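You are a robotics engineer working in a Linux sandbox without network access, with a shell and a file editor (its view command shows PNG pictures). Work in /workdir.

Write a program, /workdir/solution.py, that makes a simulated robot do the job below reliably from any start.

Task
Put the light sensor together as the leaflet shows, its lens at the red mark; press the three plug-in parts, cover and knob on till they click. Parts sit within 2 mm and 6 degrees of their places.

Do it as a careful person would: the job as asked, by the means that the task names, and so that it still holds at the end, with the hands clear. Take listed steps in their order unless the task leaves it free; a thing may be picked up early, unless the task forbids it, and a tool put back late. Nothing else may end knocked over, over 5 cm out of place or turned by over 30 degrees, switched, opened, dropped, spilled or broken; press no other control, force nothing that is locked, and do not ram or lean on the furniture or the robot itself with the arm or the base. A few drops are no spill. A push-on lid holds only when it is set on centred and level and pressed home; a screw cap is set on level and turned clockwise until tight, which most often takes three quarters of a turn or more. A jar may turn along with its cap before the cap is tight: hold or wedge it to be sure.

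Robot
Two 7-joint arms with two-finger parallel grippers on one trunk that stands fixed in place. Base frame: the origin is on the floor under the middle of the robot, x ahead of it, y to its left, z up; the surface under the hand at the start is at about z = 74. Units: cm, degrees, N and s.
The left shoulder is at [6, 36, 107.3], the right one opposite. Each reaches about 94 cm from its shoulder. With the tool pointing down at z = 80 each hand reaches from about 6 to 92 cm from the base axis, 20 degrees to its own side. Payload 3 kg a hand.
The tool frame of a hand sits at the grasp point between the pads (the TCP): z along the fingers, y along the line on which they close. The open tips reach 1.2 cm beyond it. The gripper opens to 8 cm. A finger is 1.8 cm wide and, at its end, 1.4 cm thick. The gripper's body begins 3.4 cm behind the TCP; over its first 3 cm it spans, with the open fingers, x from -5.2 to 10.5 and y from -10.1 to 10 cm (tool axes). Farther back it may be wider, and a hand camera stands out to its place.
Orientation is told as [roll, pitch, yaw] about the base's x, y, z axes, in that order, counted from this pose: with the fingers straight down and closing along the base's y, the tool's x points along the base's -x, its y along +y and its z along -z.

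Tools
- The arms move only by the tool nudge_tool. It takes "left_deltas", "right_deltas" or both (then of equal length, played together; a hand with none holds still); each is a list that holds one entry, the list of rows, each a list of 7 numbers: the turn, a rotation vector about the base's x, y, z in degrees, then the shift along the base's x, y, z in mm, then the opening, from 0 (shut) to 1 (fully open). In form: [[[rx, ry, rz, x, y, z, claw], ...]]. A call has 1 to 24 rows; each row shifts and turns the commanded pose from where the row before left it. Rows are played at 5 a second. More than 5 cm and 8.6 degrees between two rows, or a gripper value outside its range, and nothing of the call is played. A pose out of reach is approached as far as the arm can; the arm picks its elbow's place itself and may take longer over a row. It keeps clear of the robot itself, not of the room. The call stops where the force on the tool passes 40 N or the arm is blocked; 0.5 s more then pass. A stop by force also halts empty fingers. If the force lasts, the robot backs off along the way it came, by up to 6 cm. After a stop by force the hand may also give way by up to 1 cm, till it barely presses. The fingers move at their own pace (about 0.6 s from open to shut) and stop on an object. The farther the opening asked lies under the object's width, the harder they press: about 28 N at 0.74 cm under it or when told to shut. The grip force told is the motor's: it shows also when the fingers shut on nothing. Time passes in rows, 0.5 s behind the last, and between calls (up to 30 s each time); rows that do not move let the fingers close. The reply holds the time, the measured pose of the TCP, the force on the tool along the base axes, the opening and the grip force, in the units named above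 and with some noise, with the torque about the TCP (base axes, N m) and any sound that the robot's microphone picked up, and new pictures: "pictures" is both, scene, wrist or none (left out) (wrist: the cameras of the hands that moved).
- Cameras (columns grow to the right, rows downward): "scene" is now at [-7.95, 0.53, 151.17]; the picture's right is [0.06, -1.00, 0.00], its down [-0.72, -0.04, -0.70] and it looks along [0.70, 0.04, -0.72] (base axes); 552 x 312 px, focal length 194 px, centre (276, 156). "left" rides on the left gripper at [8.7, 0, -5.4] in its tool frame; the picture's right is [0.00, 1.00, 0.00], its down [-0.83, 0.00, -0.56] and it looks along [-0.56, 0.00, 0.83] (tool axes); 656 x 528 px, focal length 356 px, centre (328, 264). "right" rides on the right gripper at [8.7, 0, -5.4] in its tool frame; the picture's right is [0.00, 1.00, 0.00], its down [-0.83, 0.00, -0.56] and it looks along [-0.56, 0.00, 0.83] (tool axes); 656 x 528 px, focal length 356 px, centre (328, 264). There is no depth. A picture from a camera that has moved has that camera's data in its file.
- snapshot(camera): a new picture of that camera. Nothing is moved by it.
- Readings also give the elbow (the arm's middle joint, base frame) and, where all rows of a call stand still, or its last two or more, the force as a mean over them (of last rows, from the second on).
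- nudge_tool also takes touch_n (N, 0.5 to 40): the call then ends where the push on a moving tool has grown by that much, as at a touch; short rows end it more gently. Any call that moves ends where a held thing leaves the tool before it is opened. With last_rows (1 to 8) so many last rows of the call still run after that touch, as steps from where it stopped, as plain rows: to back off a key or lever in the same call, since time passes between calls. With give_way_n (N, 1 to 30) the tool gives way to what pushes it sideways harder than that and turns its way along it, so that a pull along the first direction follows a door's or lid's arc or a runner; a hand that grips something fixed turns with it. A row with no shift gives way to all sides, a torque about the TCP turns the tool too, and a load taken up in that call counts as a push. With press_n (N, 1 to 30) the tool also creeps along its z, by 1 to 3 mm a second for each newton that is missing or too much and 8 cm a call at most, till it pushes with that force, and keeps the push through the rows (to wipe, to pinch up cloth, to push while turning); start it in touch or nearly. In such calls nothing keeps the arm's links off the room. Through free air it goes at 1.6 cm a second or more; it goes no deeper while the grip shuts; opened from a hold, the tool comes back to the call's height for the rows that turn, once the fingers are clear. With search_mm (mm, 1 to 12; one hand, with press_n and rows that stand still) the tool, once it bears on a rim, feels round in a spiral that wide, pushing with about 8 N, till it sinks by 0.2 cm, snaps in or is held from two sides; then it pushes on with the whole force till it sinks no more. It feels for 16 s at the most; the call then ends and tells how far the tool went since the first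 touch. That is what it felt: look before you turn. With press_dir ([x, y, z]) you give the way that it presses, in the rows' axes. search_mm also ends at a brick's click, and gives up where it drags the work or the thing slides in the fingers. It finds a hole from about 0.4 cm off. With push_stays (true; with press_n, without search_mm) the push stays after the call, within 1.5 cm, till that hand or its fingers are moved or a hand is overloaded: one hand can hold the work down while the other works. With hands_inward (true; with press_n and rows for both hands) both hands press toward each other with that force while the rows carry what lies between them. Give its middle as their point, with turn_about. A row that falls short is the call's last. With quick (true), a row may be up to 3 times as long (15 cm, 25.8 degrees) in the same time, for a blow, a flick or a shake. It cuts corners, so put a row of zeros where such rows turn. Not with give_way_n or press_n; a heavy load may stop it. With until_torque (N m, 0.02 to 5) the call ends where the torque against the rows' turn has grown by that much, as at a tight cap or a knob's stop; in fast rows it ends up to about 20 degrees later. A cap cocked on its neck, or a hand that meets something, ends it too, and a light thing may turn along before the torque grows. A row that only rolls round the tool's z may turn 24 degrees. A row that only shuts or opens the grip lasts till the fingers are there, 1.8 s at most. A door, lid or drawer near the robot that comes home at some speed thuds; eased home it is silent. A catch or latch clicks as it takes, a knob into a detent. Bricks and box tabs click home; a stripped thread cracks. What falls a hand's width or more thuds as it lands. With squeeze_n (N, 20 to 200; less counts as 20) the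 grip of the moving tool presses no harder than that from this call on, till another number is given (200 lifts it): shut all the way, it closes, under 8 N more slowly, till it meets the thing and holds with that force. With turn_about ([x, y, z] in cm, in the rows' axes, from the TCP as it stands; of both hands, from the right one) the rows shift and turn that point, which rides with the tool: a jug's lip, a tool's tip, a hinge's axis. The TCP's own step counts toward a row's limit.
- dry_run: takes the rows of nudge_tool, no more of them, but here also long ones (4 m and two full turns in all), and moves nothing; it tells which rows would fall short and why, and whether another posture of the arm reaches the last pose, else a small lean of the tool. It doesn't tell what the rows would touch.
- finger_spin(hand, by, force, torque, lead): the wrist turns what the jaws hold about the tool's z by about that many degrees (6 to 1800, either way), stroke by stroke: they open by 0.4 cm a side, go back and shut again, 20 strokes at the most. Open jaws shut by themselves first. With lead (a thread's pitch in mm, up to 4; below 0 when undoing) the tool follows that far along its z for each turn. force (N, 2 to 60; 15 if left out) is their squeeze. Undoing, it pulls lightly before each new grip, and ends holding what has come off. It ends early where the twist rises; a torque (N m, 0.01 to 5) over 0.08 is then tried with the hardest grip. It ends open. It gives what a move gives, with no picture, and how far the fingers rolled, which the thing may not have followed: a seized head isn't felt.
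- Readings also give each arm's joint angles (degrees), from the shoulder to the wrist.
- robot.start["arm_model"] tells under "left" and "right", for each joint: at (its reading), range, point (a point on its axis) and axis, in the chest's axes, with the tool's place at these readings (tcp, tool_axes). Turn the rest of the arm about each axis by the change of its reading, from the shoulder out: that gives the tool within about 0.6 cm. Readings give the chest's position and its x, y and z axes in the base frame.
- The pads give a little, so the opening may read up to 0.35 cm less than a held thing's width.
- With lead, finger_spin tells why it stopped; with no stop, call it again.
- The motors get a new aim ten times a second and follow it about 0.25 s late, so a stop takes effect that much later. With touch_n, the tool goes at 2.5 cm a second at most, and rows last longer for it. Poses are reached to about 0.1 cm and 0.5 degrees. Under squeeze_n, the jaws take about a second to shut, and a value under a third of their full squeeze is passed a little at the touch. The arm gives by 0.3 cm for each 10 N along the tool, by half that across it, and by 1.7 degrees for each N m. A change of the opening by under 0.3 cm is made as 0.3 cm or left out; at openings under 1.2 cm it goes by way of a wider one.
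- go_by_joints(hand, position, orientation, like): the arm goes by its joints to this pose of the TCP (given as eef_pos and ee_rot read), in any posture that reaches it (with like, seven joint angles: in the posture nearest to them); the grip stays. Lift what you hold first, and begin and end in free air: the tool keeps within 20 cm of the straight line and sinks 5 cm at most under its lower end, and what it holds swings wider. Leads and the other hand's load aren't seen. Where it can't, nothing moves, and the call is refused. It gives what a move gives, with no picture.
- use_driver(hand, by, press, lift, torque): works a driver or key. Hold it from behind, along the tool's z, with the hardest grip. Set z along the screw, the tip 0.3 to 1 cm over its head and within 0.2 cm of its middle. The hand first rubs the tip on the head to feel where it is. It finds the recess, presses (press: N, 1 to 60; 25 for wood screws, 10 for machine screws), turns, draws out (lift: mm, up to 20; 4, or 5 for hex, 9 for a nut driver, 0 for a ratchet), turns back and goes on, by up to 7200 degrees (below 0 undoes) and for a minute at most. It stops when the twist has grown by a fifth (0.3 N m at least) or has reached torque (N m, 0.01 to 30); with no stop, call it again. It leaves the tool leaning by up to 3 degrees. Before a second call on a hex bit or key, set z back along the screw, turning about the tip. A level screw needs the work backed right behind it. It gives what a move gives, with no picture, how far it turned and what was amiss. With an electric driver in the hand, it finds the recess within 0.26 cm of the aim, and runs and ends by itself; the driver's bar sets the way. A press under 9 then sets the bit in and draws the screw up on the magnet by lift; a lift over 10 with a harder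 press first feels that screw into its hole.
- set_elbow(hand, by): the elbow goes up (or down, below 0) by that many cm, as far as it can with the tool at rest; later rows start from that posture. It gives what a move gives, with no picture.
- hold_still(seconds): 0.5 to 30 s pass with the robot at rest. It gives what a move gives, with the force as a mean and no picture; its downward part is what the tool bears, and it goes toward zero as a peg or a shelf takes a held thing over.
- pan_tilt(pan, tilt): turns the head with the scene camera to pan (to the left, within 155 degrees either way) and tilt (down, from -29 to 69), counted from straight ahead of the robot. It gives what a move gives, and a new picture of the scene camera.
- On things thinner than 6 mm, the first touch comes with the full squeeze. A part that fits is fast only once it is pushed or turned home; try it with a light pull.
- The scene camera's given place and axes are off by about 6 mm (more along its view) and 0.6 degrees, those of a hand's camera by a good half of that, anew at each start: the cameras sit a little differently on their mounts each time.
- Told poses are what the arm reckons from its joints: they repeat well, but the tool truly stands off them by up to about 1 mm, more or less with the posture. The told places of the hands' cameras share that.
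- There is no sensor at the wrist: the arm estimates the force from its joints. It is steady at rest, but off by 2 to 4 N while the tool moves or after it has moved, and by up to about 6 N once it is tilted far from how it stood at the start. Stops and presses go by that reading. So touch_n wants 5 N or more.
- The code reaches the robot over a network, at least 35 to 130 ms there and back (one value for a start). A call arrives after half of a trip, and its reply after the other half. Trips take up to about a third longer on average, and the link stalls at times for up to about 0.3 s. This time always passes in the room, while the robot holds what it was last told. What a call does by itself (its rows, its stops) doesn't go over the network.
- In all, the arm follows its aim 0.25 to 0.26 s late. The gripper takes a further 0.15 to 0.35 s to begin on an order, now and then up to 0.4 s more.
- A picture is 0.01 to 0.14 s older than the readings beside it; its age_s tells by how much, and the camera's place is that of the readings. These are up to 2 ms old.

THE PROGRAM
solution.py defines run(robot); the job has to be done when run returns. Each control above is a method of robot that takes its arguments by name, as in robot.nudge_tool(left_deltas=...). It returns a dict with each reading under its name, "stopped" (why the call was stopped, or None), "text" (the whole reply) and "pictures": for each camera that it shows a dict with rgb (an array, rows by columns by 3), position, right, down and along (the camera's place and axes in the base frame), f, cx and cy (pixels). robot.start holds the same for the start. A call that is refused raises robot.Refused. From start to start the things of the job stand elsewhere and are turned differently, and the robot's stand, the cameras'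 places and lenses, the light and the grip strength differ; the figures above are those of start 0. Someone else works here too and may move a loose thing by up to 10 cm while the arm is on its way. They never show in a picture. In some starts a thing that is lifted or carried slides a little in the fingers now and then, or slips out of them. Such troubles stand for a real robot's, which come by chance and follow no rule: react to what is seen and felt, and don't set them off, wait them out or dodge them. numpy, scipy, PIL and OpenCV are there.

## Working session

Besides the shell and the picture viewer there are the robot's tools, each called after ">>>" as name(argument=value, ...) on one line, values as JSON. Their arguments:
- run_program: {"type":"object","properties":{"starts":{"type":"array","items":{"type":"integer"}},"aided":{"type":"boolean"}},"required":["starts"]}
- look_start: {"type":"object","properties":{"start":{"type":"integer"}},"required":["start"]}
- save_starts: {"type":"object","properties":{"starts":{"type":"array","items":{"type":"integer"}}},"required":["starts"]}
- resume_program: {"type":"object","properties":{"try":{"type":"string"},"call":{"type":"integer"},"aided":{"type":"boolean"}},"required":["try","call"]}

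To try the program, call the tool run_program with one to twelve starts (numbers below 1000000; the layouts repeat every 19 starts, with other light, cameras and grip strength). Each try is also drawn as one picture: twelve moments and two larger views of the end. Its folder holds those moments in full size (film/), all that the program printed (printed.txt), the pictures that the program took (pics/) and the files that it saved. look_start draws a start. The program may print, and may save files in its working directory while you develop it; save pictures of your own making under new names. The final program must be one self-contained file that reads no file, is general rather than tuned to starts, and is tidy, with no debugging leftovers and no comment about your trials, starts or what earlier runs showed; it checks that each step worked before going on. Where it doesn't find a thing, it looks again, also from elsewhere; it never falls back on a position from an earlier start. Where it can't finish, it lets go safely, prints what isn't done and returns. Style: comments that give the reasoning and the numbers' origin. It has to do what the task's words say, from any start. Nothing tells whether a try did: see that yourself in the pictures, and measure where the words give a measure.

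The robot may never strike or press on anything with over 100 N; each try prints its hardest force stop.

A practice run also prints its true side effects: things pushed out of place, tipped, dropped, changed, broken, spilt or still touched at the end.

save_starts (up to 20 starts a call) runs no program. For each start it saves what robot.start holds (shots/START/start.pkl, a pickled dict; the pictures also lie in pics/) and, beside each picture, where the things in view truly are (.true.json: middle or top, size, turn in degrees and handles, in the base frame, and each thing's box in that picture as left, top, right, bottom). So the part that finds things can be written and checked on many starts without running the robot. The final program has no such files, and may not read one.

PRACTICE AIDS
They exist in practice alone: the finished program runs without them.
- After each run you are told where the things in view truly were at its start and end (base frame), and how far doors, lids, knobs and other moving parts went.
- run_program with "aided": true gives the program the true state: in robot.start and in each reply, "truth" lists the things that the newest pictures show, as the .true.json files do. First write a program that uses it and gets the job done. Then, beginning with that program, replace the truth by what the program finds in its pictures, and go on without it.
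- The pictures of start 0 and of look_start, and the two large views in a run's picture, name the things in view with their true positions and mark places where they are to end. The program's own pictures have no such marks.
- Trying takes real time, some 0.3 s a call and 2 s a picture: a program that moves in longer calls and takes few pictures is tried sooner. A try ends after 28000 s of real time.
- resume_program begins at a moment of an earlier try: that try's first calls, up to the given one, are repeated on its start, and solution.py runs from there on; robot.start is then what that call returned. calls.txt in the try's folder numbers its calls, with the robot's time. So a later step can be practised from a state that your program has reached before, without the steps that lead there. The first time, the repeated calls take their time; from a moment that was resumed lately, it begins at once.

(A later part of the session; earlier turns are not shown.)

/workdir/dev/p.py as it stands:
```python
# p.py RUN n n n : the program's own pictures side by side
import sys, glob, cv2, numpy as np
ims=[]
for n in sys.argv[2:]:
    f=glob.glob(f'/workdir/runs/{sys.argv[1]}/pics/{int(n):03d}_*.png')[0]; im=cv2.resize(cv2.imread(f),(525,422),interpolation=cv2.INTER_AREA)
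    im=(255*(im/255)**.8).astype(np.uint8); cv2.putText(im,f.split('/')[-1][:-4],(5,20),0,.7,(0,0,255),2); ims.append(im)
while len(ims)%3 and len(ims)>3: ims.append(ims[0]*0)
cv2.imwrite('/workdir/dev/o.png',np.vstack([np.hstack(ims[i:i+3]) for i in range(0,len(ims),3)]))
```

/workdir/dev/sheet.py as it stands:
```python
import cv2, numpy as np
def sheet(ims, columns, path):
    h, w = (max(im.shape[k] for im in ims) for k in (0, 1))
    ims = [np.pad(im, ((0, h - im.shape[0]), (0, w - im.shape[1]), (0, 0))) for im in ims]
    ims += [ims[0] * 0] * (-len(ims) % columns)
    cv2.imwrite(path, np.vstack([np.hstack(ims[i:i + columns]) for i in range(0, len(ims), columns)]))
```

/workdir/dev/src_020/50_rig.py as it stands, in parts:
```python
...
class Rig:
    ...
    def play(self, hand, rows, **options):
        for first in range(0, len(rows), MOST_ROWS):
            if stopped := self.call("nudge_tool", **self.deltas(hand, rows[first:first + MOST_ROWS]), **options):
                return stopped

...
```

```bash
cd /workdir && cat src/20_shapes.py; ls runs/022_start85/pics | grep png | sed -n 60,110p | tr '\n' ' '; ls runs/022_start85; cat dev/ends.py
```

```text
# --------------------------------------------------------------------------
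# The kit. Sizes are in cm, measured by fitting these solids to close-up
# pictures from several sides. Every thing has the axes that it has in the
# finished sensor: x across, y along it toward the red mark, z up from its
# underside. So each seat is a plain shift from the base.
# --------------------------------------------------------------------------

TABLE_HEIGHT = 74.0  # as the task gives it; pictures then put it right
TRAY_HALF, TRAY_THICKNESS, LEAFLET_HALF = (11.0, 25.0), 0.8, 21.0
PINS = ((-1.625, 3.7), (1.625, -2.2))
SOCKETS = {"relay": (2.48, 0.54, 0.79), "fuse": (-1.55, 0.79, 0.19), "plug": (-3.3, 0.84, 0.39)}  # y, half sizes
SIGNS = (-1, 1)
SLAB = stack([(11.01, 25.03, -TRAY_THICKNESS), (11.01, 25.03, -0.11), (10.75, 24.77, 0)], "tray")


def tray_solids():
    """The kit board with the nest of the base and the holders that the parts came in."""
    solids = [SLAB] + frame(0, 0, 2.68, 5.575, 0.775, (0, 0.75), "grey")
    for y, (_, half_x, half_y) in zip((-10.5, -15.8, -21.1), SOCKETS.values()):
        solids += frame(4.5, y, half_x + 0.03, half_y + 0.03, 0.275, (0, 0.46), "grey")
    for x, side in itertools.product((-4.0, 4.5), SIGNS):
        solids += [box((x + side * inner, x + side * 2.29), y, (0, 1.395), "grey")
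                   for inner, y in ((1.42, (19.84, 20.28)), (2.01, (20.28, 20.72)), (1.42, (20.72, 21.16)))]
    return solids + [box((2.73, 6.28), (y - 0.27, y + 0.27), (0, 0.75), "grey") for y in (9.78, 15.24)]


def base_solids():
    """Floor, red mark, low walls, ledges for the board, slotted posts and two pins."""
    solids = [box(2.6, 5.5, (0, 0.25), "grey"), box(1.1, (3.0, 4.4), (0.25, 0.265), "red")]
    for s in SIGNS:
        solids += [box((s * 2.31, s * 2.6), 5.5, (0.25, 1.35), "grey"),
                   box((s * 1.86, s * 2.31), 4.0, (0.25, 0.79), "grey")]
        solids += [box((s * inner, s * 2.245), (t * y0, t * y1), (0.25, 3.77), "grey") for t in SIGNS
                   for inner, y0, y1 in ((1.615, 4.515, 4.81), (2.0, 4.81, 5.2), (1.615, 5.2, 5.5))]
    return solids + [rod(Z, (x, y, 0), [(0.2, 0.25), (0.2, 1.2), (0.12, 1.45)], "grey", 12) for x, y in PINS]


def board_solids():
    """The circuit board: trimmer with its shaft, three sockets, two holes for the pins."""
    solids = [box(2.2, 4.3, (0, 0.16), "board"), box(0.7, 0.7, (0.16, 2.36), "blue", 0.06),
              rod(Z, (0, 0, 0), [(0.3, 2.36), (0.3, 4.05), (0.2, 4.2)], "metal", 16)]
    for y, half_x, half_y in SOCKETS.values():
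        solids += frame(0, y, half_x, half_y, 0.18, (0.16, 0.76), "dark")
    return solids + [rod(Z, (x, y, 0), [(0.25, 0.1), (0.25, 0.175)], "hole", 12) for x, y in PINS]


def plug_in_solids(name, half_x, half_y, top, stuff, foot_stuff):
    """A rounded body on a chamfered foot, 0.04 smaller all round than its socket."""
    x, y = SOCKETS[name][1] - 0.04, SOCKETS[name][2] - 0.04
    return [box(half_x, half_y, (0.6, top), stuff, 0.07),
            stack([(x - 0.07, y - 0.07, 0), (x, y, 0.15), (x, y, 0.6)], foot_stuff)]


def panel_plate(stuff):
    return stack([(1.865, 0.075, 0), (1.942, 0.15, 0.085), (1.942, 0.15, 3.458)], stuff)


def cover_solids():
    """Lid with the hole for the shaft, and two walls, each with a label."""
    return ([box(2.6, 5.5, (2.42, 2.67), "blue"), rod(Z, (0, 0, 0), [(0.4, 2.6), (0.4, 2.685)], "hole")]
            + [box((s * 2.6, s * 2.615), 1.82, (0.53, 1.96), "white") for s in SIGNS]
            + [box((s * 2.31, s * 2.6), 5.5, (0, 2.42), "blue") for s in SIGNS])


PANELS = ("lens panel", "socket panel")
BOSS = (0, 0, 1.805)  # where the lens and the connector stand on their plates: a little above the middle
UPSIDE_DOWN = pose(3.458 * Z, turn(Y, 180))  # a panel turned over within its own outline
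SHAPES = {
    "tray": Shape(tray_solids(), 0.25),
    "base": Shape(base_solids(), 0.2),
    "board": Shape(board_solids()),
    "relay": Shape(plug_in_solids("relay", 0.74, 0.995, 2.3, "orange", "dark"), 0.1),
    "fuse": Shape(plug_in_solids("fuse", 0.95, 0.25, 1.9, "yellow", "metal"), 0.1),
    "plug": Shape(plug_in_solids("plug", 1.01, 0.55, 2.1, "green", "dark")
                  + [rod(Z, (x, 0, 0), [(0.17, 2.05), (0.17, 2.11)], "metal", 8)
                     for x in (-0.75, -0.25, 0.25, 0.75)], 0.1),
    "lens panel": Shape([panel_plate("red"), rod(Y, BOSS, [(1.12, 0.15), (1.12, 0.69), (1.06, 0.745)], "dark", 24),
                         rod(Y, BOSS, [(0.96, 0.745), (0.7, 0.84), (0.35, 0.9)], "red")], 0.12),
    "socket panel": Shape([panel_plate("slate"), rod(-Y, BOSS, [(0.917, 0.15), (0.917, 0.45)], "metal", 6, 30),
                           rod(-Y, BOSS, [(0.607, 0.45), (0.607, 1.45)], "metal", 16),
                           rod(-Y, BOSS, [(0.452, 1.35), (0.452, 1.46)], "hole", 12)], 0.12),
    "cover": Shape(cover_solids(), 0.25),
    "knob": Shape([rod(Z, (0, 0, 0), [(0.81, 0), (0.81, 1.2), (0.74, 1.3)], "dark"),
                   rod(Z, (0, 0, 0), [(0.56, 1.3), (0.56, 1.315)], "white")], 0.1),
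}
# The leaflet's card leans back from its foot. Only that foot is measured, so the card is taken wider than it is.
LEAFLET = Shape([Solid([(x, s * (LEAFLET_HALF + 4), z) for s in SIGNS
                        for x, z in ((-0.3, 0), (13.7, 26.5), (19.3, 26.5), (19.3, 0))], "print")], 5)
LEAFLET_FOOT = Shape([Solid([(x, s * 17, z) for s in SIGNS
                             for x, z in ((0, 0), (0.02, 0.05), (0.1, 0))], "print")], 0.5)
# Other things lie on the table well to the sides of the kit board; the hands stay above this guess at them.
BYSTANDERS = Shape([box(40, (s * 35, s * 70), (-1, 9), "print") for s in SIGNS], 20)
# The table stands in a corner: the walls are this far ahead of the kit board's middle and to its right.
# The right one is taken 5 cm nearer than it is, since the arm picks its elbow's place itself.
WALL_AHEAD, WALL_RIGHT = 40, 69
# A loose part may have been moved unseen, so what travels also stays above the height that those have.
STRAYS = Shape([box(25, 35, (0, 2.2), "print")], 20)
# The leaflet's order, and where each part goes in the base's axes.
SEATS = {"board": (0, 0, 0.79), **{name: (0, y, 0.96) for name, (y, _, _) in SOCKETS.items()},
         "lens panel": (0, 5.005, 0.25), "socket panel": (0, -5.005, 0.25), "cover": (0, 0, 1.39), "knob": (0, 0, 4.2)}
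# How far above its seat a part first meets what guides it in.
ENTRY = {"board": 0.7, **dict.fromkeys(SOCKETS, 0.6), **dict.fromkeys(PANELS, 3.52), "cover": 2.4, "knob": 0.8}
# The turns that leave a part looking and fitting the same.
TWIN_STEPS = {"relay": 180, "fuse": 180, "plug": 180, "cover": 180, "knob": 15}
TWINS = {name: [turn(Z, yaw) for yaw in range(0, 360, TWIN_STEPS.get(name, 360))] for name in SHAPES}
1127_left.png 1132_left.png 1135_left.png 1138_left.png 113_left.png 1141_left.png 1144_left.png 1147_left.png 1154_right.png 1157_right.png 1160_right.png 1163_right.png 1170_left.png 1173_left.png 1176_left.png 1179_left.png 1183_left.png 1186_left.png 1189_left.png 118_left.png 1192_left.png 1195_left.png 1198_left.png 1202_left.png 1205_left.png 1208_left.png 1211_left.png 1214_left.png 1217_left.png 1223_right.png 1226_right.png 1229_right.png 1232_right.png 1240_left.png 1243_left.png 1246_left.png 1249_left.png 1256_right.png 1259_right.png 1262_right.png 1265_right.png 1272_left.png 1275_left.png 1278_left.png 1281_left.png 1284_left.png 1287_left.png 1290_left.png 1293_left.png 1296_left.png 1300_left.png calls.txt
film
film.png
pics
printed.txt
solution.py
# sheet.py RUN first|last : zoomed close-ups of the sensor from the program's own pictures
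import sys, glob, json, re, cv2, numpy as np
run, mode = sys.argv[1], sys.argv[2]
KIT = json.load(open('/workdir/dev/kitxy.json'))
ims = []
for d in sorted(glob.glob(f'/workdir/runs/{run}_start*'), key=lambda d: int(d.split('start')[1])):
    s = int(d.split('start')[1]); c = np.r_[KIT[str(s % 19)], 77.5]
    cand = []
    for j in sorted(glob.glob(d + '/pics/*_[lr]*.json'), key=lambda j: int(j.split('/')[-1].split('_')[0])):
        if 'true' in j: continue
        m = json.load(open(j)); m = m.get('camera', m)
        p = c - m['position']; z = p @ m['along']; u = p @ m['right'] / z * m['f'] + m['cx']; v = p @ m['down'] / z * m['f'] + m['cy']
        if z < 5 or z > 24 or not (100 < u < 556 and 120 < v < 490): continue
        im = cv2.imread(j[:-4] + 'png'); k = z / m['f'] * 16 / 400
        M = np.array([[k ** -1 * (z / m['f']) ** 2 * 0 + 1, 0, 0], [0, 1, 0]])
        sc = 400 / (16 * m['f'] / z)
        cr = cv2.warpAffine(im, np.array([[sc, 0, 200 - sc * u], [0, sc, 170 - sc * v]]), (400, 340), flags=cv2.INTER_CUBIC)
        mid = cr[140:200, 170:230].reshape(-1, 3).astype(float); blue = ((mid[:, 0] > 1.35 * mid[:, 2] + 5) & (mid[:, 0] > 1.12 * mid[:, 1])).mean()
        cand.append((j.split('/')[-1][:-5], cr, blue))
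    if mode == 'last': pick = cand[-2:]
    else:
        def green(cr):
            m = cr[100:240, 130:270].reshape(-1, 3).astype(float)
            return ((m[:, 1] > 1.2 * m[:, 2] + 3) & (m[:, 1] > 1.1 * m[:, 0])).mean()
        def blue(cr):
            m = cr[60:280, 80:320].reshape(-1, 3).astype(float)
            return ((m[:, 0] > 1.6 * m[:, 2] + 5) & (m[:, 0] > 1.2 * m[:, 1])).mean()
        pick = [c for c in cand if green(c[1]) > 0.04 and blue(c[1]) < 0.05][-2:]
    for n, cr, _ in pick:
        cr = (255 * (cr / 255) ** 0.75).astype(np.uint8); cv2.putText(cr, f'{s} {n}', (4, 18), 0, .6, (0, 0, 255), 2); ims.append(cr)
while len(ims) % 4: ims.append(ims[0] * 0)
cv2.imwrite('/workdir/dev/o.png', np.vstack([np.hstack(ims[i:i + 4]) for i in range(0, len(ims), 4)]))
```

```bash
cd /workdir && ls runs/022_start85/pics | grep png | sort -n | awk -F_ '$1>330 && $1<560' | tr '\n' ' '; echo; sed -n 365,460p runs/022_start85/calls.txt | tr '\n' ';' | sed 's/nudge_tool/N/g; s/dry_run/d/g'
```

```text
334_left.png 336_left.png 338_left.png 351_left.png 355_left.png 363_left.png 379_left.png 398_left.png 401_left.png 404_left.png 408_left.png 411_left.png 414_left.png 417_left.png 420_left.png 433_left.png 440_left.png 443_left.png 446_left.png 449_left.png 453_left.png 456_left.png 459_left.png 462_left.png 466_left.png 470_left.png 473_left.png 476_left.png 479_left.png 485_right.png 488_right.png 492_right.png 495_right.png 502_left.png 505_left.png 509_left.png 512_left.png 515_left.png 518_left.png 521_left.png 524_left.png 527_left.png 531_left.png 535_left.png 538_left.png 541_left.png 544_left.png 547_left.png 550_left.png 557_right.png 
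365 616.5 s N;366 616.9 s d;367 619.8 s N;368 620.8 s N;369 621.1 s d;370 623.7 s N;371 624.7 s N;372 625.0 s d;373 629.9 s N;374 630.9 s N;375 634.5 s d;376 637.3 s N;377 638.3 s N;378 640.6 s N;379 642.0 s N;380 642.8 s N;381 643.6 s N;382 644.4 s N;383 645.1 s N;384 645.9 s N;385 646.6 s N;386 648.8 s N;387 650.6 s N;388 651.9 s N;389 652.9 s N;390 653.8 s d;391 659.1 s N;392 661.3 s N;393 663.3 s go_by_joints;394 663.4 s d;395 665.5 s N;396 666.5 s N;397 667.1 s d;398 670.3 s N;399 671.2 s N;400 671.5 s d;401 675.3 s N;402 676.2 s N;403 676.6 s d;404 679.5 s N;405 680.5 s N;406 680.9 s d;407 685.1 s N;408 686.0 s N;409 692.2 s d;410 694.0 s N;411 695.0 s N;412 695.3 s d;413 700.0 s N;414 701.0 s N;415 701.4 s d;416 704.8 s N;417 705.8 s N;418 706.1 s d;419 711.5 s N;420 714.2 s N;421 715.2 s N;422 723.9 s d;423 726.8 s N;424 727.8 s N;425 728.1 s d;426 731.5 s N;427 732.4 s N;428 732.6 s d;429 736.3 s N;430 737.3 s N;431 737.5 s d;432 741.3 s N;433 742.2 s N;434 742.4 s d;435 747.8 s N;436 749.1 s N;437 749.4 s d;438 754.4 s N;439 755.3 s N;440 755.5 s d;441 758.9 s N;442 759.9 s N;443 760.1 s d;444 763.7 s N;445 764.6 s N;446 764.8 s d;447 768.6 s N;448 769.5 s N;449 781.6 s d;450 787.0 s N;451 788.5 s N;452 789.6 s go_by_joints;453 790.0 s d;454 794.5 s N;455 795.5 s N;456 795.8 s d;457 799.8 s N;458 800.7 s N;459 801.1 s d;460 804.0 s N;
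```

```bash
cd /workdir && python dev/p.py 022_start85 363 379 398 420 440 446
```

```text
(no output)
```

View /workdir/dev/o.png

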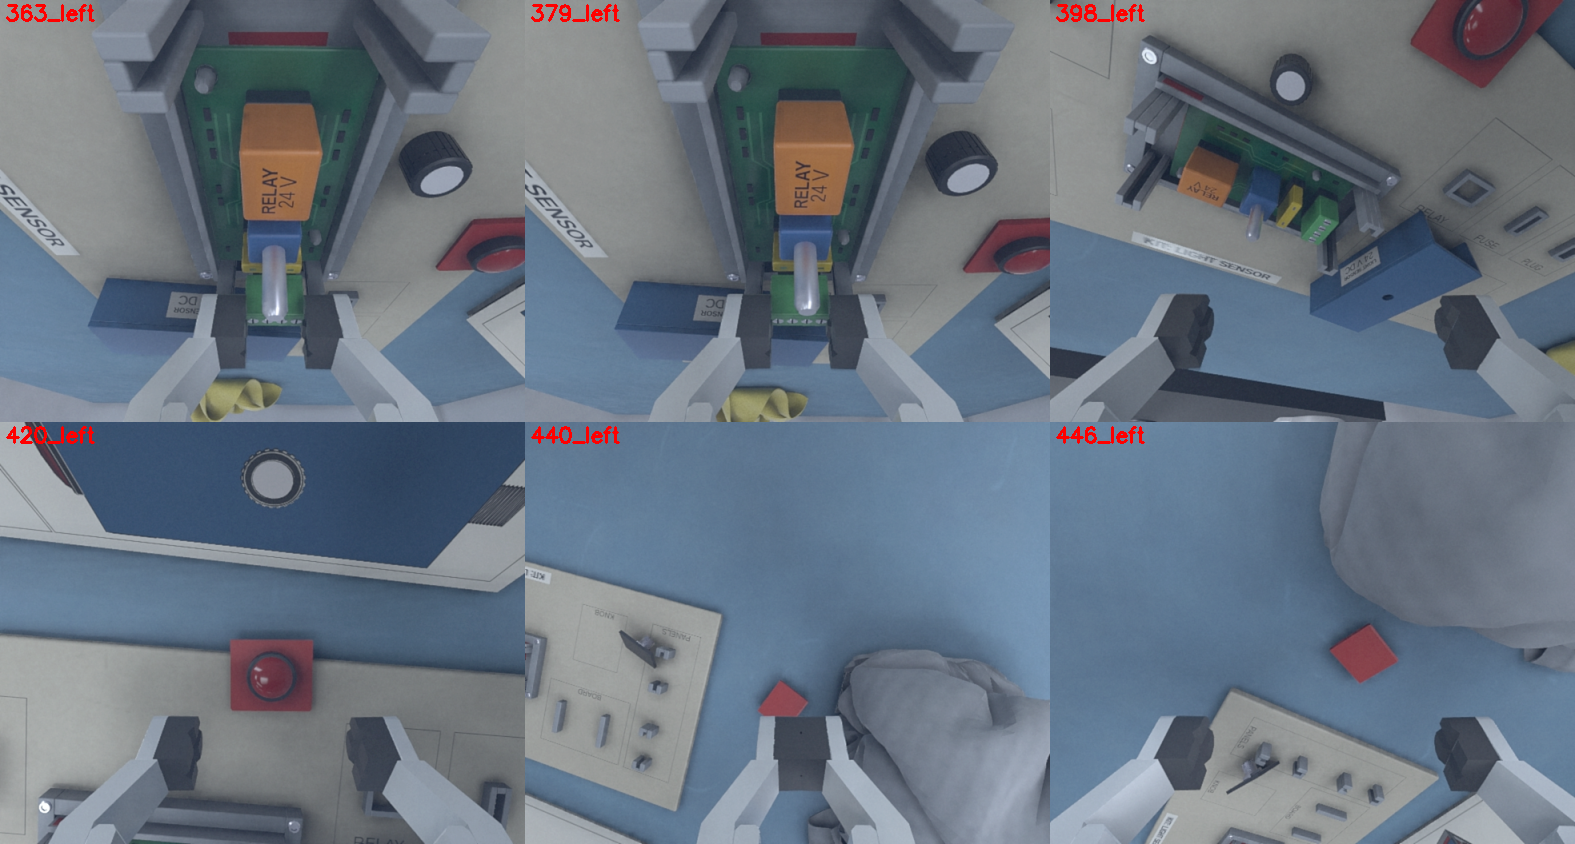

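```bash
cd /workdir && cp solution.py dev/final_022.py && rm -rf dev/src_022 && cp -r src dev/src_022 && python dev/ends.py 022 last && cp dev/o.png dev/o_last.png && python dev/ends.py 022 first; cat dev/tail.py; cat src/50_rig.py src/40_arms.py
```

```text
# ---- development logging
import pickle, time, traceback
np.set_printoptions(precision=2, suppress=True, linewidth=200)
LOG = open('log.txt', 'w'); DBG = dict(rig=None, n=0, pics=0, kit=None, t0=time.process_time()); SHOTS = []
def say(*a):
    print(f"{DBG['n']:3d}", *a, file=LOG, flush=True)
def tw(T): return np.r_[T[:3, 3], Rotation.from_matrix(T[:3, :3]).as_rotvec(degrees=True)]
def wrap(cls, name, before=None, after=None):
    f = getattr(cls, name)
    def g(self, *a, **k):
        if before: before(self, *a, **k)
        r = f(self, *a, **k)
        if after: after(self, r, *a, **k)
        return r
    setattr(cls, name, g)
def _call(self, r, control, **k):
    DBG['n'] += 1; DBG['rig'] = self; n = self.now; DBG['F'] = max(DBG.get('F', 0), n['left_force'][2], n['right_force'][2])
    snd = [l for l in n['text'].split('\n') if 'heard' in l or 'short' in l]
    if snd or (r and 'as much as was asked' not in r): say('  CALL', control, (r or '')[:150], str(snd)[:200])
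wrap(Rig, 'call', after=_call)
wrap(Rig, 'probe', before=lambda s, h, sh, f, step=0: DBG.update(p0=s.tool(h)), after=lambda s, r, h, sh, f, step=0: say(f'  probe {h} {np.linalg.norm(sh):.2f} F{f} left {r:.2f} drift', np.cross((s.tool(h) - DBG['p0'])[:3, 3], unit(sh)), 'stop' if s.now['stopped'] else '', s.now[h + '_force']))
wrap(Rig, 'push', before=lambda s, h, w: DBG.update(p0=s.tool(h)), after=lambda s, r, h, w: say(f'  push {h} way {w:.2f} {r} moved', (s.tool(h) - DBG['p0'])[:3, 3], 'maxF', DBG.pop('F', 0), s.now[h + '_force']))
def _reach(s, r, h, p):
    DBG['n'] += 1
    if not r: say('  NOREACH', h, tw(p[-1]), s.joints(h))
wrap(Rig, 'in_reach', after=_reach)
wrap(Rig, 'grip', after=lambda s, r, h, o: say(f'  grip {h} {o:.2f} -> {s.opening(h)} {s.now[h + "_grip_force"]}N') if o == 0 else None)
def _see(self, v, reading, hand):
    DBG['pics'] += 1; v.number = DBG['n']
    SHOTS.append(dict(n=DBG['n'], hand=hand, jpg=cv2.imencode('.jpg', reading['pictures'][hand]['rgb'][..., ::-1], [1, 95])[1], pic={k: x for k, x in reading['pictures'][hand].items() if k != 'rgb'},
                      reading={k: x for k, x in reading.items() if k not in ('pictures', 'text')}, mount=v.mount, slack=v.slack, white=v.white, places=dict(self.places), seated=list(self.seated),
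                      held=self.held and (self.held.name, self.held.hand, self.held.grasp.copy()), tray=self.tray, base=self.base, leaflet=self.leaflet))
wrap(Kit, 'see', after=_see)
def _settle(self, r, *a, **k): DBG['fit'] = r
wrap(Search, 'settle', after=_settle)
def _alikes(self, r, *a): DBG['alikes'] = ' '.join(f'{f.colour:.2f}/{f.outline:.2f}/{f.merit() / (abs(r[0].merit()) + 1e-6):.2f}' for f in r[:2])
wrap(Search, 'look_alikes', after=_alikes)
def fs(): f = DBG['fit']; return f'fit {f.gain:.1f}/{f.colour:.2f}/{f.outline:.2f}'
TN = {'cover':'sensor cover','board':'circuit board','plug':'terminal plug','fuse':'blade fuse','knob':'trimmer knob'}
def true(name):
    for t in DBG['rig'].now.get('truth') or []:
        if t['name'] == TN.get(name, name): return t
def where(kit, name):
    if name not in kit.places: return None
    t = true(name); m = kit.middle(name)
    return f"{m} t{tilts(kit.places[name] @ pose(axes=DOWN)):.0f}" + (f" (err {m - t['centre']} t{t.get('tilt', 0):.0f})" if t and 'centre' in t else '')
wrap(Kit, 'find', after=lambda s, r, name, views: say('find', name, where(s, name), DBG.pop('alikes', '')))
wrap(Kit, 'refit', after=lambda s, r, name, views: say('refit', name, r, where(s, name), DBG.pop('alikes', ''), np.array(s.miss(name)) if s.miss(name)[0] < 1 else ''))
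def _hold(self, r, name, grasp, view):
    say('  hold', name, tw(inverse(squared(grasp)) @ r['tool']), f"c{grip_cost(name, np.array([r]))[0][0]:.2f}", view.openings[view.source], *([f"err {apply(view.tool @ inverse(r['tool']), SHAPES[name].middle) - t['centre']}"] if (t := true(name)) and 'centre' in t else []))
    if SHOTS: SHOTS[-1]['held'] = (name, view.source, r.copy())
wrap(Kit, 'measure_hold', after=_hold)
wrap(Kit, 'calibrate', after=lambda s, r, v: (say('cal', tw(s.tray), tw(inverse(s.tray) @ s.base), tw(s.leaflet)), DBG.update(kit=s)))
def gd(name, g): return f"{'xyz'[np.abs(g['clamp'][:3, 1]).argmax()]}{g['width']:.1f} c{grip_cost(name, np.array([g]))[0][0]:.2f} g{g['gap']:.2f} s{g['short']:.2f}"
wrap(Planner, 'route', after=lambda s, r, name, *a, **k: say('route', name, r and (f"{r.cost:.2f} {r.hand} {gd(name, r.grasp)} > {gd(name, r.final)} t{tilts(r.final['tool']):.0f}" + ('' if r.meeting is None else ' H'))))
for _m in ('pick', 'hand_over', 'insert', 'put_down', 'press_home', 'survey', 'install', 'hunt', 'lay_out'):
    wrap(Assembler, _m, before=lambda s, *a, _m=_m, **k: say(_m.upper(), *[x for x in a if isinstance(x, str)]))
wrap(Rig, 'repose', after=lambda s, r, h, t, j: say('  repose', h, j, s.joints(h) - j) if np.abs(s.joints(h) - j).max() > 25 else None)
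wrap(Search, 'by_edges', after=lambda s, r, *a: DBG.update(fit=r, alikes=f'edges {r.colour:.2f}/{r.outline:.2f}'))
wrap(Search, 'right_way_up', after=lambda s, r, p: DBG.update(alikes=DBG.get('alikes', '') + ' FLIP' * int(angle_between(r, p) > 90)))
wrap(Kit, 'has_gone', after=lambda s, r, name, v: say('gone', name, fs()) if r else None)
wrap(Assembler, 'slide_onto', before=lambda s, h, n, p, g: say('  onto', h, n, fs(), gd(n, g), 'vague' * int(g['vague'])))
_print = print
def print(*a, **k):
    if 'file' in k: return _print(*a, **k)
    if 'in its place' in a[0]: return
    say('!!', *a); DBG['troubles'] = DBG.get('troubles', 0) + 1
    if 'Not done' in a[0]: _print(*a)
    if DBG['troubles'] > CUT or DBG['n'] > 2000: raise KeyboardInterrupt
CUT = 16
_run = run
def run(robot):
    try:
        globals().get('_resume', _run)(robot)
    except KeyboardInterrupt:
        _print('CUT OFF')
    except Exception:
        say(traceback.format_exc()); raise
    finally:
        _print(DBG['n'], 'calls', DBG.get('troubles', 0), 'troubles', DBG['kit'] and len(DBG['kit'].seated), 'seated')
        say('END pics', DBG['pics'], 'cpu', round(time.process_time() - DBG['t0']))
        pickle.dump(SHOTS, open('shots.pkl', 'wb'))


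# --------------------------------------------------------------------------
# The robot's controls, in terms of poses as the arms tell them
# --------------------------------------------------------------------------

class Trouble(Exception):
    """A step didn't work out; the work is taken up again from a fresh look."""


class OutOfReach(Trouble):
    """The arm has no way to a pose; it hasn't touched anything."""


FULL_OPENING, SHUT = 8.0, 0.05  # cm; empty fingers read less than SHUT
ROW_SHIFT, ROW_TURN, MOST_ROWS = 3.0, 7.0, 24  # well under the 5 cm and 8.6 degrees that a row may have
MOST_PUSH, PUSH_STEP = 32, 0.2  # N and cm; push fits need up to 30 N, and a call stops at 40
TOUCH = 6  # N; the force reading is off by up to 4 N while the tool moves
GIVE = 0.045  # cm for each N, the arm and the pads together


def difference(start, goal):
    """The turn (degrees) and the shift (cm) from one pose to another, in the base's axes."""
    return Rotation.from_matrix(goal[:3, :3] @ start[:3, :3].T).as_rotvec(degrees=True), goal[:3, 3] - start[:3, 3]


def between(start, goal):
    """Poses along the straight line to a goal, a row apart."""
    spin, shift = difference(start, goal)
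    count = int(max(np.linalg.norm(shift) / ROW_SHIFT, np.linalg.norm(spin) / ROW_TURN)) + 1
    return [pose(start[:3, 3] + t * shift, turn(spin, t) @ start[:3, :3]) for t in np.arange(1, count + 1) / count]


class Rig:
    def __init__(self, robot):
        self.robot, self.now, self.clicks = robot, robot.start, 0
        self.asked = dict.fromkeys(HANDS, FULL_OPENING)

    def tool(self, hand):
        return told_tool(self.now, hand)

    def joints(self, hand):
        return np.array(self.now[hand + "_joint angles"])

    def opening(self, hand):
        return self.now[hand + "_grip_width"]

    def call(self, control, **arguments):
        """Gives why the call was stopped, or None."""
        try:
            self.now = getattr(self.robot, control)(**arguments)
        except self.robot.Refused as refusal:
            raise Trouble(f"{control} was refused: {refusal}") from None
        self.clicks += any(sound in str(self.now.get("heard")) for sound in ("snap", "click"))
        return self.now["stopped"]

    def deltas(self, hand, rows):
        return {hand + "_deltas": [[[*map(float, row), float(self.asked[hand] / FULL_OPENING)] for row in rows]]}

    def play(self, hand, rows, **options):
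        for first in range(0, len(rows), MOST_ROWS):
            if stopped := self.call("nudge_tool", **self.deltas(hand, rows[first:first + MOST_ROWS]), **options):
                return stopped

    def in_reach(self, hand, poses):
        """Whether the arm, with its elbow where it happens to be, can follow the poses."""
        poses = poses[::-(len(poses) // MOST_ROWS + 1)][::-1]
        rows = [np.r_[spin, 10 * shift] for spin, shift in map(difference, [self.tool(hand), *poses], poses)]
        return "fall short" not in self.robot.dry_run(**self.deltas(hand, rows))["text"]

    def follow(self, hand, poses, step=ROW_SHIFT, **options):
        """Straight lines through the poses, in rows of at most `step` cm."""
        rows = []
        for start, goal in zip([self.tool(hand), *poses], poses):
            spin, shift = difference(start, goal)
            count = int(max(np.linalg.norm(shift) / step, np.linalg.norm(spin) / ROW_TURN)) + 1
            rows += [np.r_[spin, 10 * shift] / count] * count
        return self.play(hand, rows, **options)

    def move(self, hand, poses, step=ROW_SHIFT, **options):
        """As `follow`, where nothing should be in the way."""
        if stopped := self.follow(hand, poses, step, **options):
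            if "blocked" in stopped:
                self.raise_elbow(hand)
            raise Trouble(stopped)
        spin, shift = difference(self.tool(hand), poses[-1])
        if np.linalg.norm(shift) > 0.6 or np.linalg.norm(spin) > 4:
            raise Trouble(f"the {hand} hand fell short of its aim")

    def raise_elbow(self, hand):
        """The higher the elbow swings, the less it sticks out toward a wall."""
        self.call("set_elbow", hand=hand, by=6)

    def repose(self, hand, tool, joints):
        angles = Rotation.from_matrix(tool[:3, :3] @ DOWN).as_euler("xyz", degrees=True)
        self.call("go_by_joints", hand=hand, position=tool[:3, 3].tolist(), orientation=angles.tolist(),
                  like=joints.tolist())

    def settle(self, hand, goal):
        """The joints stick, so a move ends up to 0.1 cm off; a few corrections bring that to 0.03."""
        for _ in range(6):
            spin, shift = difference(self.tool(hand), goal)
            if np.linalg.norm(shift) < 0.03 and np.linalg.norm(spin) < 0.6:
                return
            self.play(hand, [0.7 * np.r_[spin * (np.linalg.norm(spin) > 0.4), 10 * shift]])

    def probe(self, hand, shift, force, step=0.1):
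        """Moves on till the push has grown by `force`, which the stop then lets off; gives the cm left to go."""
        goal = shifted(self.tool(hand), shift)
        self.follow(hand, [goal], step, touch_n=force)
        return (goal - self.tool(hand))[:3, 3] @ unit(shift)

    def push(self, hand, way):
        """Pushes down, a few N at a time, till something clicks, and lets off; `way` cm should be free before that."""
        start, clicks, bias, aim = self.tool(hand), self.clicks, self.now[hand + "_force"][2], 0
        farthest = way + 1.1 * MOST_PUSH * GIVE
        while self.clicks == clicks and self.now[hand + "_force"][2] - bias < MOST_PUSH and aim < farthest:
            aim += PUSH_STEP
            if self.play(hand, [(0, 0, 0, 0, 0, -10 * PUSH_STEP), np.zeros(6)]):
                return self.clicks > clicks  # a stop lets off by itself
        self.play(hand, [(0, 0, 0, 0, 0, 10 * (aim - (start - self.tool(hand))[2, 3]) / 3)] * 3)
        return self.clicks > clicks

    def grip(self, hand, opening):
        """The fingers begin up to 0.75 s late and take 0.6 s: four still rows and the 0.5 s behind them cover that."""
        self.asked[hand] = min(opening, FULL_OPENING)
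        self.play(hand, np.zeros((4, 6)))

    def picture(self, hand):
        self.play(hand, np.zeros((2, 6)), pictures="wrist")
        return self.now


# --------------------------------------------------------------------------
# The arms' geometry
# --------------------------------------------------------------------------

SPARE = 8  # degrees that a planned posture keeps from each limit, for the straight moves that follow it


class Arm:
    """Forward and inverse kinematics from robot.start["arm_model"], for many poses at once."""

    def __init__(self, start, hand):
        model = start["arm_model"][hand]
        chest = pose(start["chest position"], np.array(start["chest axes"]).T)
        self.at = np.array(model["at"])
        self.points = apply(chest, model["point"])
        self.axes = unit(np.array(model["axis"]) @ chest[:3, :3].T)
        self.crosses = np.array([np.cross(np.eye(3), axis) for axis in self.axes])
        self.tool = chest @ pose(model["tcp"], Rotation.from_matrix(np.array(model["tool_axes"]).T).as_matrix())
        # The elbow stays a little bent. So does joint 6: where it is straight, joint 5 whirls round.
        self.low, self.high = np.array(model["range"]).T + np.array([[1], [-1]])
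        self.low[3], self.low[5] = 33, 5
        # Elbow up and the wrist straight: the middle of the postures that suit a table.
        self.easy = np.array([15, 30, 0, 100, 0, 70, -45.0])
        self.leeway = np.array([90, 90, 60, 110, 130, 85, 170.0])

    def forward(self, joints):
        """The tool's poses, and a point on each joint's axis with the axis."""
        angles = np.radians(np.atleast_2d(joints) - self.at)[:, :, None, None]
        turns = np.eye(3) + np.sin(angles) * self.crosses + (1 - np.cos(angles)) * (self.crosses @ self.crosses)
        axes, shift = np.tile(np.eye(3), (len(turns), 1, 1)), np.zeros((len(turns), 3))
        points, ways = [], []
        for j in range(7):
            points.append(axes @ self.points[j] + shift)
            ways.append(axes @ self.axes[j])
            axes = axes @ turns[:, j]
            shift = points[-1] - axes @ self.points[j]
        tools = np.tile(np.eye(4), (len(turns), 1, 1))
        tools[:, :3, :3], tools[:, :3, 3] = axes @ self.tool[:3, :3], axes @ self.tool[:3, 3] + shift
        return tools, np.stack(points, 1), np.stack(ways, 1)

    def solve(self, tools, joints, rounds=36, ease=0.25, spare=SPARE):
        """Damped least squares from the given joints; the spare joint drifts toward the easy posture."""
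        joints, low, high = np.array(joints, float), self.low + spare, self.high - spare
        for step in range(rounds):
            now, points, ways = self.forward(joints)
            spin = Rotation.from_matrix(tools[:, :3, :3] @ now[:, :3, :3].transpose(0, 2, 1)).as_rotvec()
            error = np.hstack([(tools[:, :3, 3] - now[:, :3, 3]) / 30, spin])  # 30 cm count as a radian
            jacobian = np.concatenate([np.cross(ways, now[:, None, :3, 3] - points) / 30, ways], 2).transpose(0, 2, 1)
            free = np.ones_like(joints)
            drift = -ease * (step < rounds - 8) * self._strain(joints, 3)
            for _ in range(2):  # a joint that would run into its limit is left out of the second try
                held = jacobian * free[:, None]
                rest = error - (held @ drift[..., None])[..., 0]
                pull = np.linalg.solve(held @ held.transpose(0, 2, 1) + 4e-4 * np.eye(6), rest[..., None])
                change = free * drift + (held.transpose(0, 2, 1) @ pull)[..., 0]
                free = free * ~(((joints <= low) & (change < 0)) | ((joints >= high) & (change > 0)))
            change *= np.minimum(1, 0.4 / (np.abs(change).max(1, keepdims=True) + 1e-9))
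            joints = np.clip(joints + np.degrees(change), low, high)
        return joints, np.linalg.norm(error, axis=1) < 0.003

    def trace(self, joints, tools):
        """The postures that follow the poses with the least motion; None if a joint runs out."""
        passed, least = [joints], self.room(joints).clip(max=0)
        for tool in tools:
            (joints,), (reached,) = self.solve(tool[None], [joints], 5, 0, -90)
            if not reached or (self.room(joints) < least).any() or np.abs(joints - passed[-1]).max() > 45:
                return None
            passed.append(joints)
        return np.array(passed[1:])

    def swing(self, start, goal):
        """How far the tool turns about the vertical while the joints go evenly from one posture to another."""
        axes = self.forward(np.linspace(start, goal, 30))[0][:, :3, :3]
        return Rotation.from_matrix(axes[1:] @ axes[:-1].transpose(0, 2, 1)).as_rotvec(degrees=True)[:, 2].sum()

    def _strain(self, joints, power):
        return ((joints - self.easy) / self.leeway) ** power

    def room(self, joints):
        return np.minimum(joints - self.low, self.high - joints)

    def postures(self, tools, now=None):
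        """A few postures for each tool pose, one after the other, and their costs (infinite: out of reach)."""
        seeds = [self.easy + [0, 0, 0, 0, wrist, 0, roll] for wrist, roll in ((0, -100), (0, 100), (80, -60), (80, 90))]
        seeds = np.array(seeds + ([] if now is None else [now]))
        joints, reached = self.solve(np.repeat(tools, len(seeds), 0), np.tile(seeds, (len(tools), 1)))
        cost = self._strain(joints, 4).sum(1) + (np.maximum(0, 1 - (self.room(joints) - SPARE) / 15) ** 2).sum(1)
        if now is not None:
            cost += np.abs(joints - now).max(1) / 300
        return joints, np.where(reached, cost, np.inf)

    def balls(self, joints):
        """Balls that wrap the arm from the shoulder to the flange: centres and radii."""
        tools, points, ways = self.forward(joints)
        shoulder, upper, elbow, wrist = points[:, 1], points[:, 2], points[:, 3], points[:, 5]
        # Both links stand 8 cm off the elbow's axis, and toward the wrist the forearm is a flat bar to one side.
        fore = wrist + ways[:, 4] * ((elbow - wrist) * ways[:, 4]).sum(1, keepdims=True)
        balls = [(shoulder, 11), ((shoulder + upper) / 2, 7.5), (upper, 7.5), (wrist, 7.5)]
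        balls += [(elbow + side * ways[:, 3], 7.5) for side in (-4, 4)]
        balls += [(fore + t * (wrist - fore) + side * ways[:, 5], radius)
                  for t, side, radius in ((0, 0, 7.5), (0.35, 0, 7.5), (0.7, 6, 6), (1, 7, 6))]
        balls += [(tools[:, :3, 3] - back * tools[:, :3, 2], 6.5) for back in (23, 15)]
        return np.stack([centre for centre, _ in balls], 1), np.array([radius for _, radius in balls])
```

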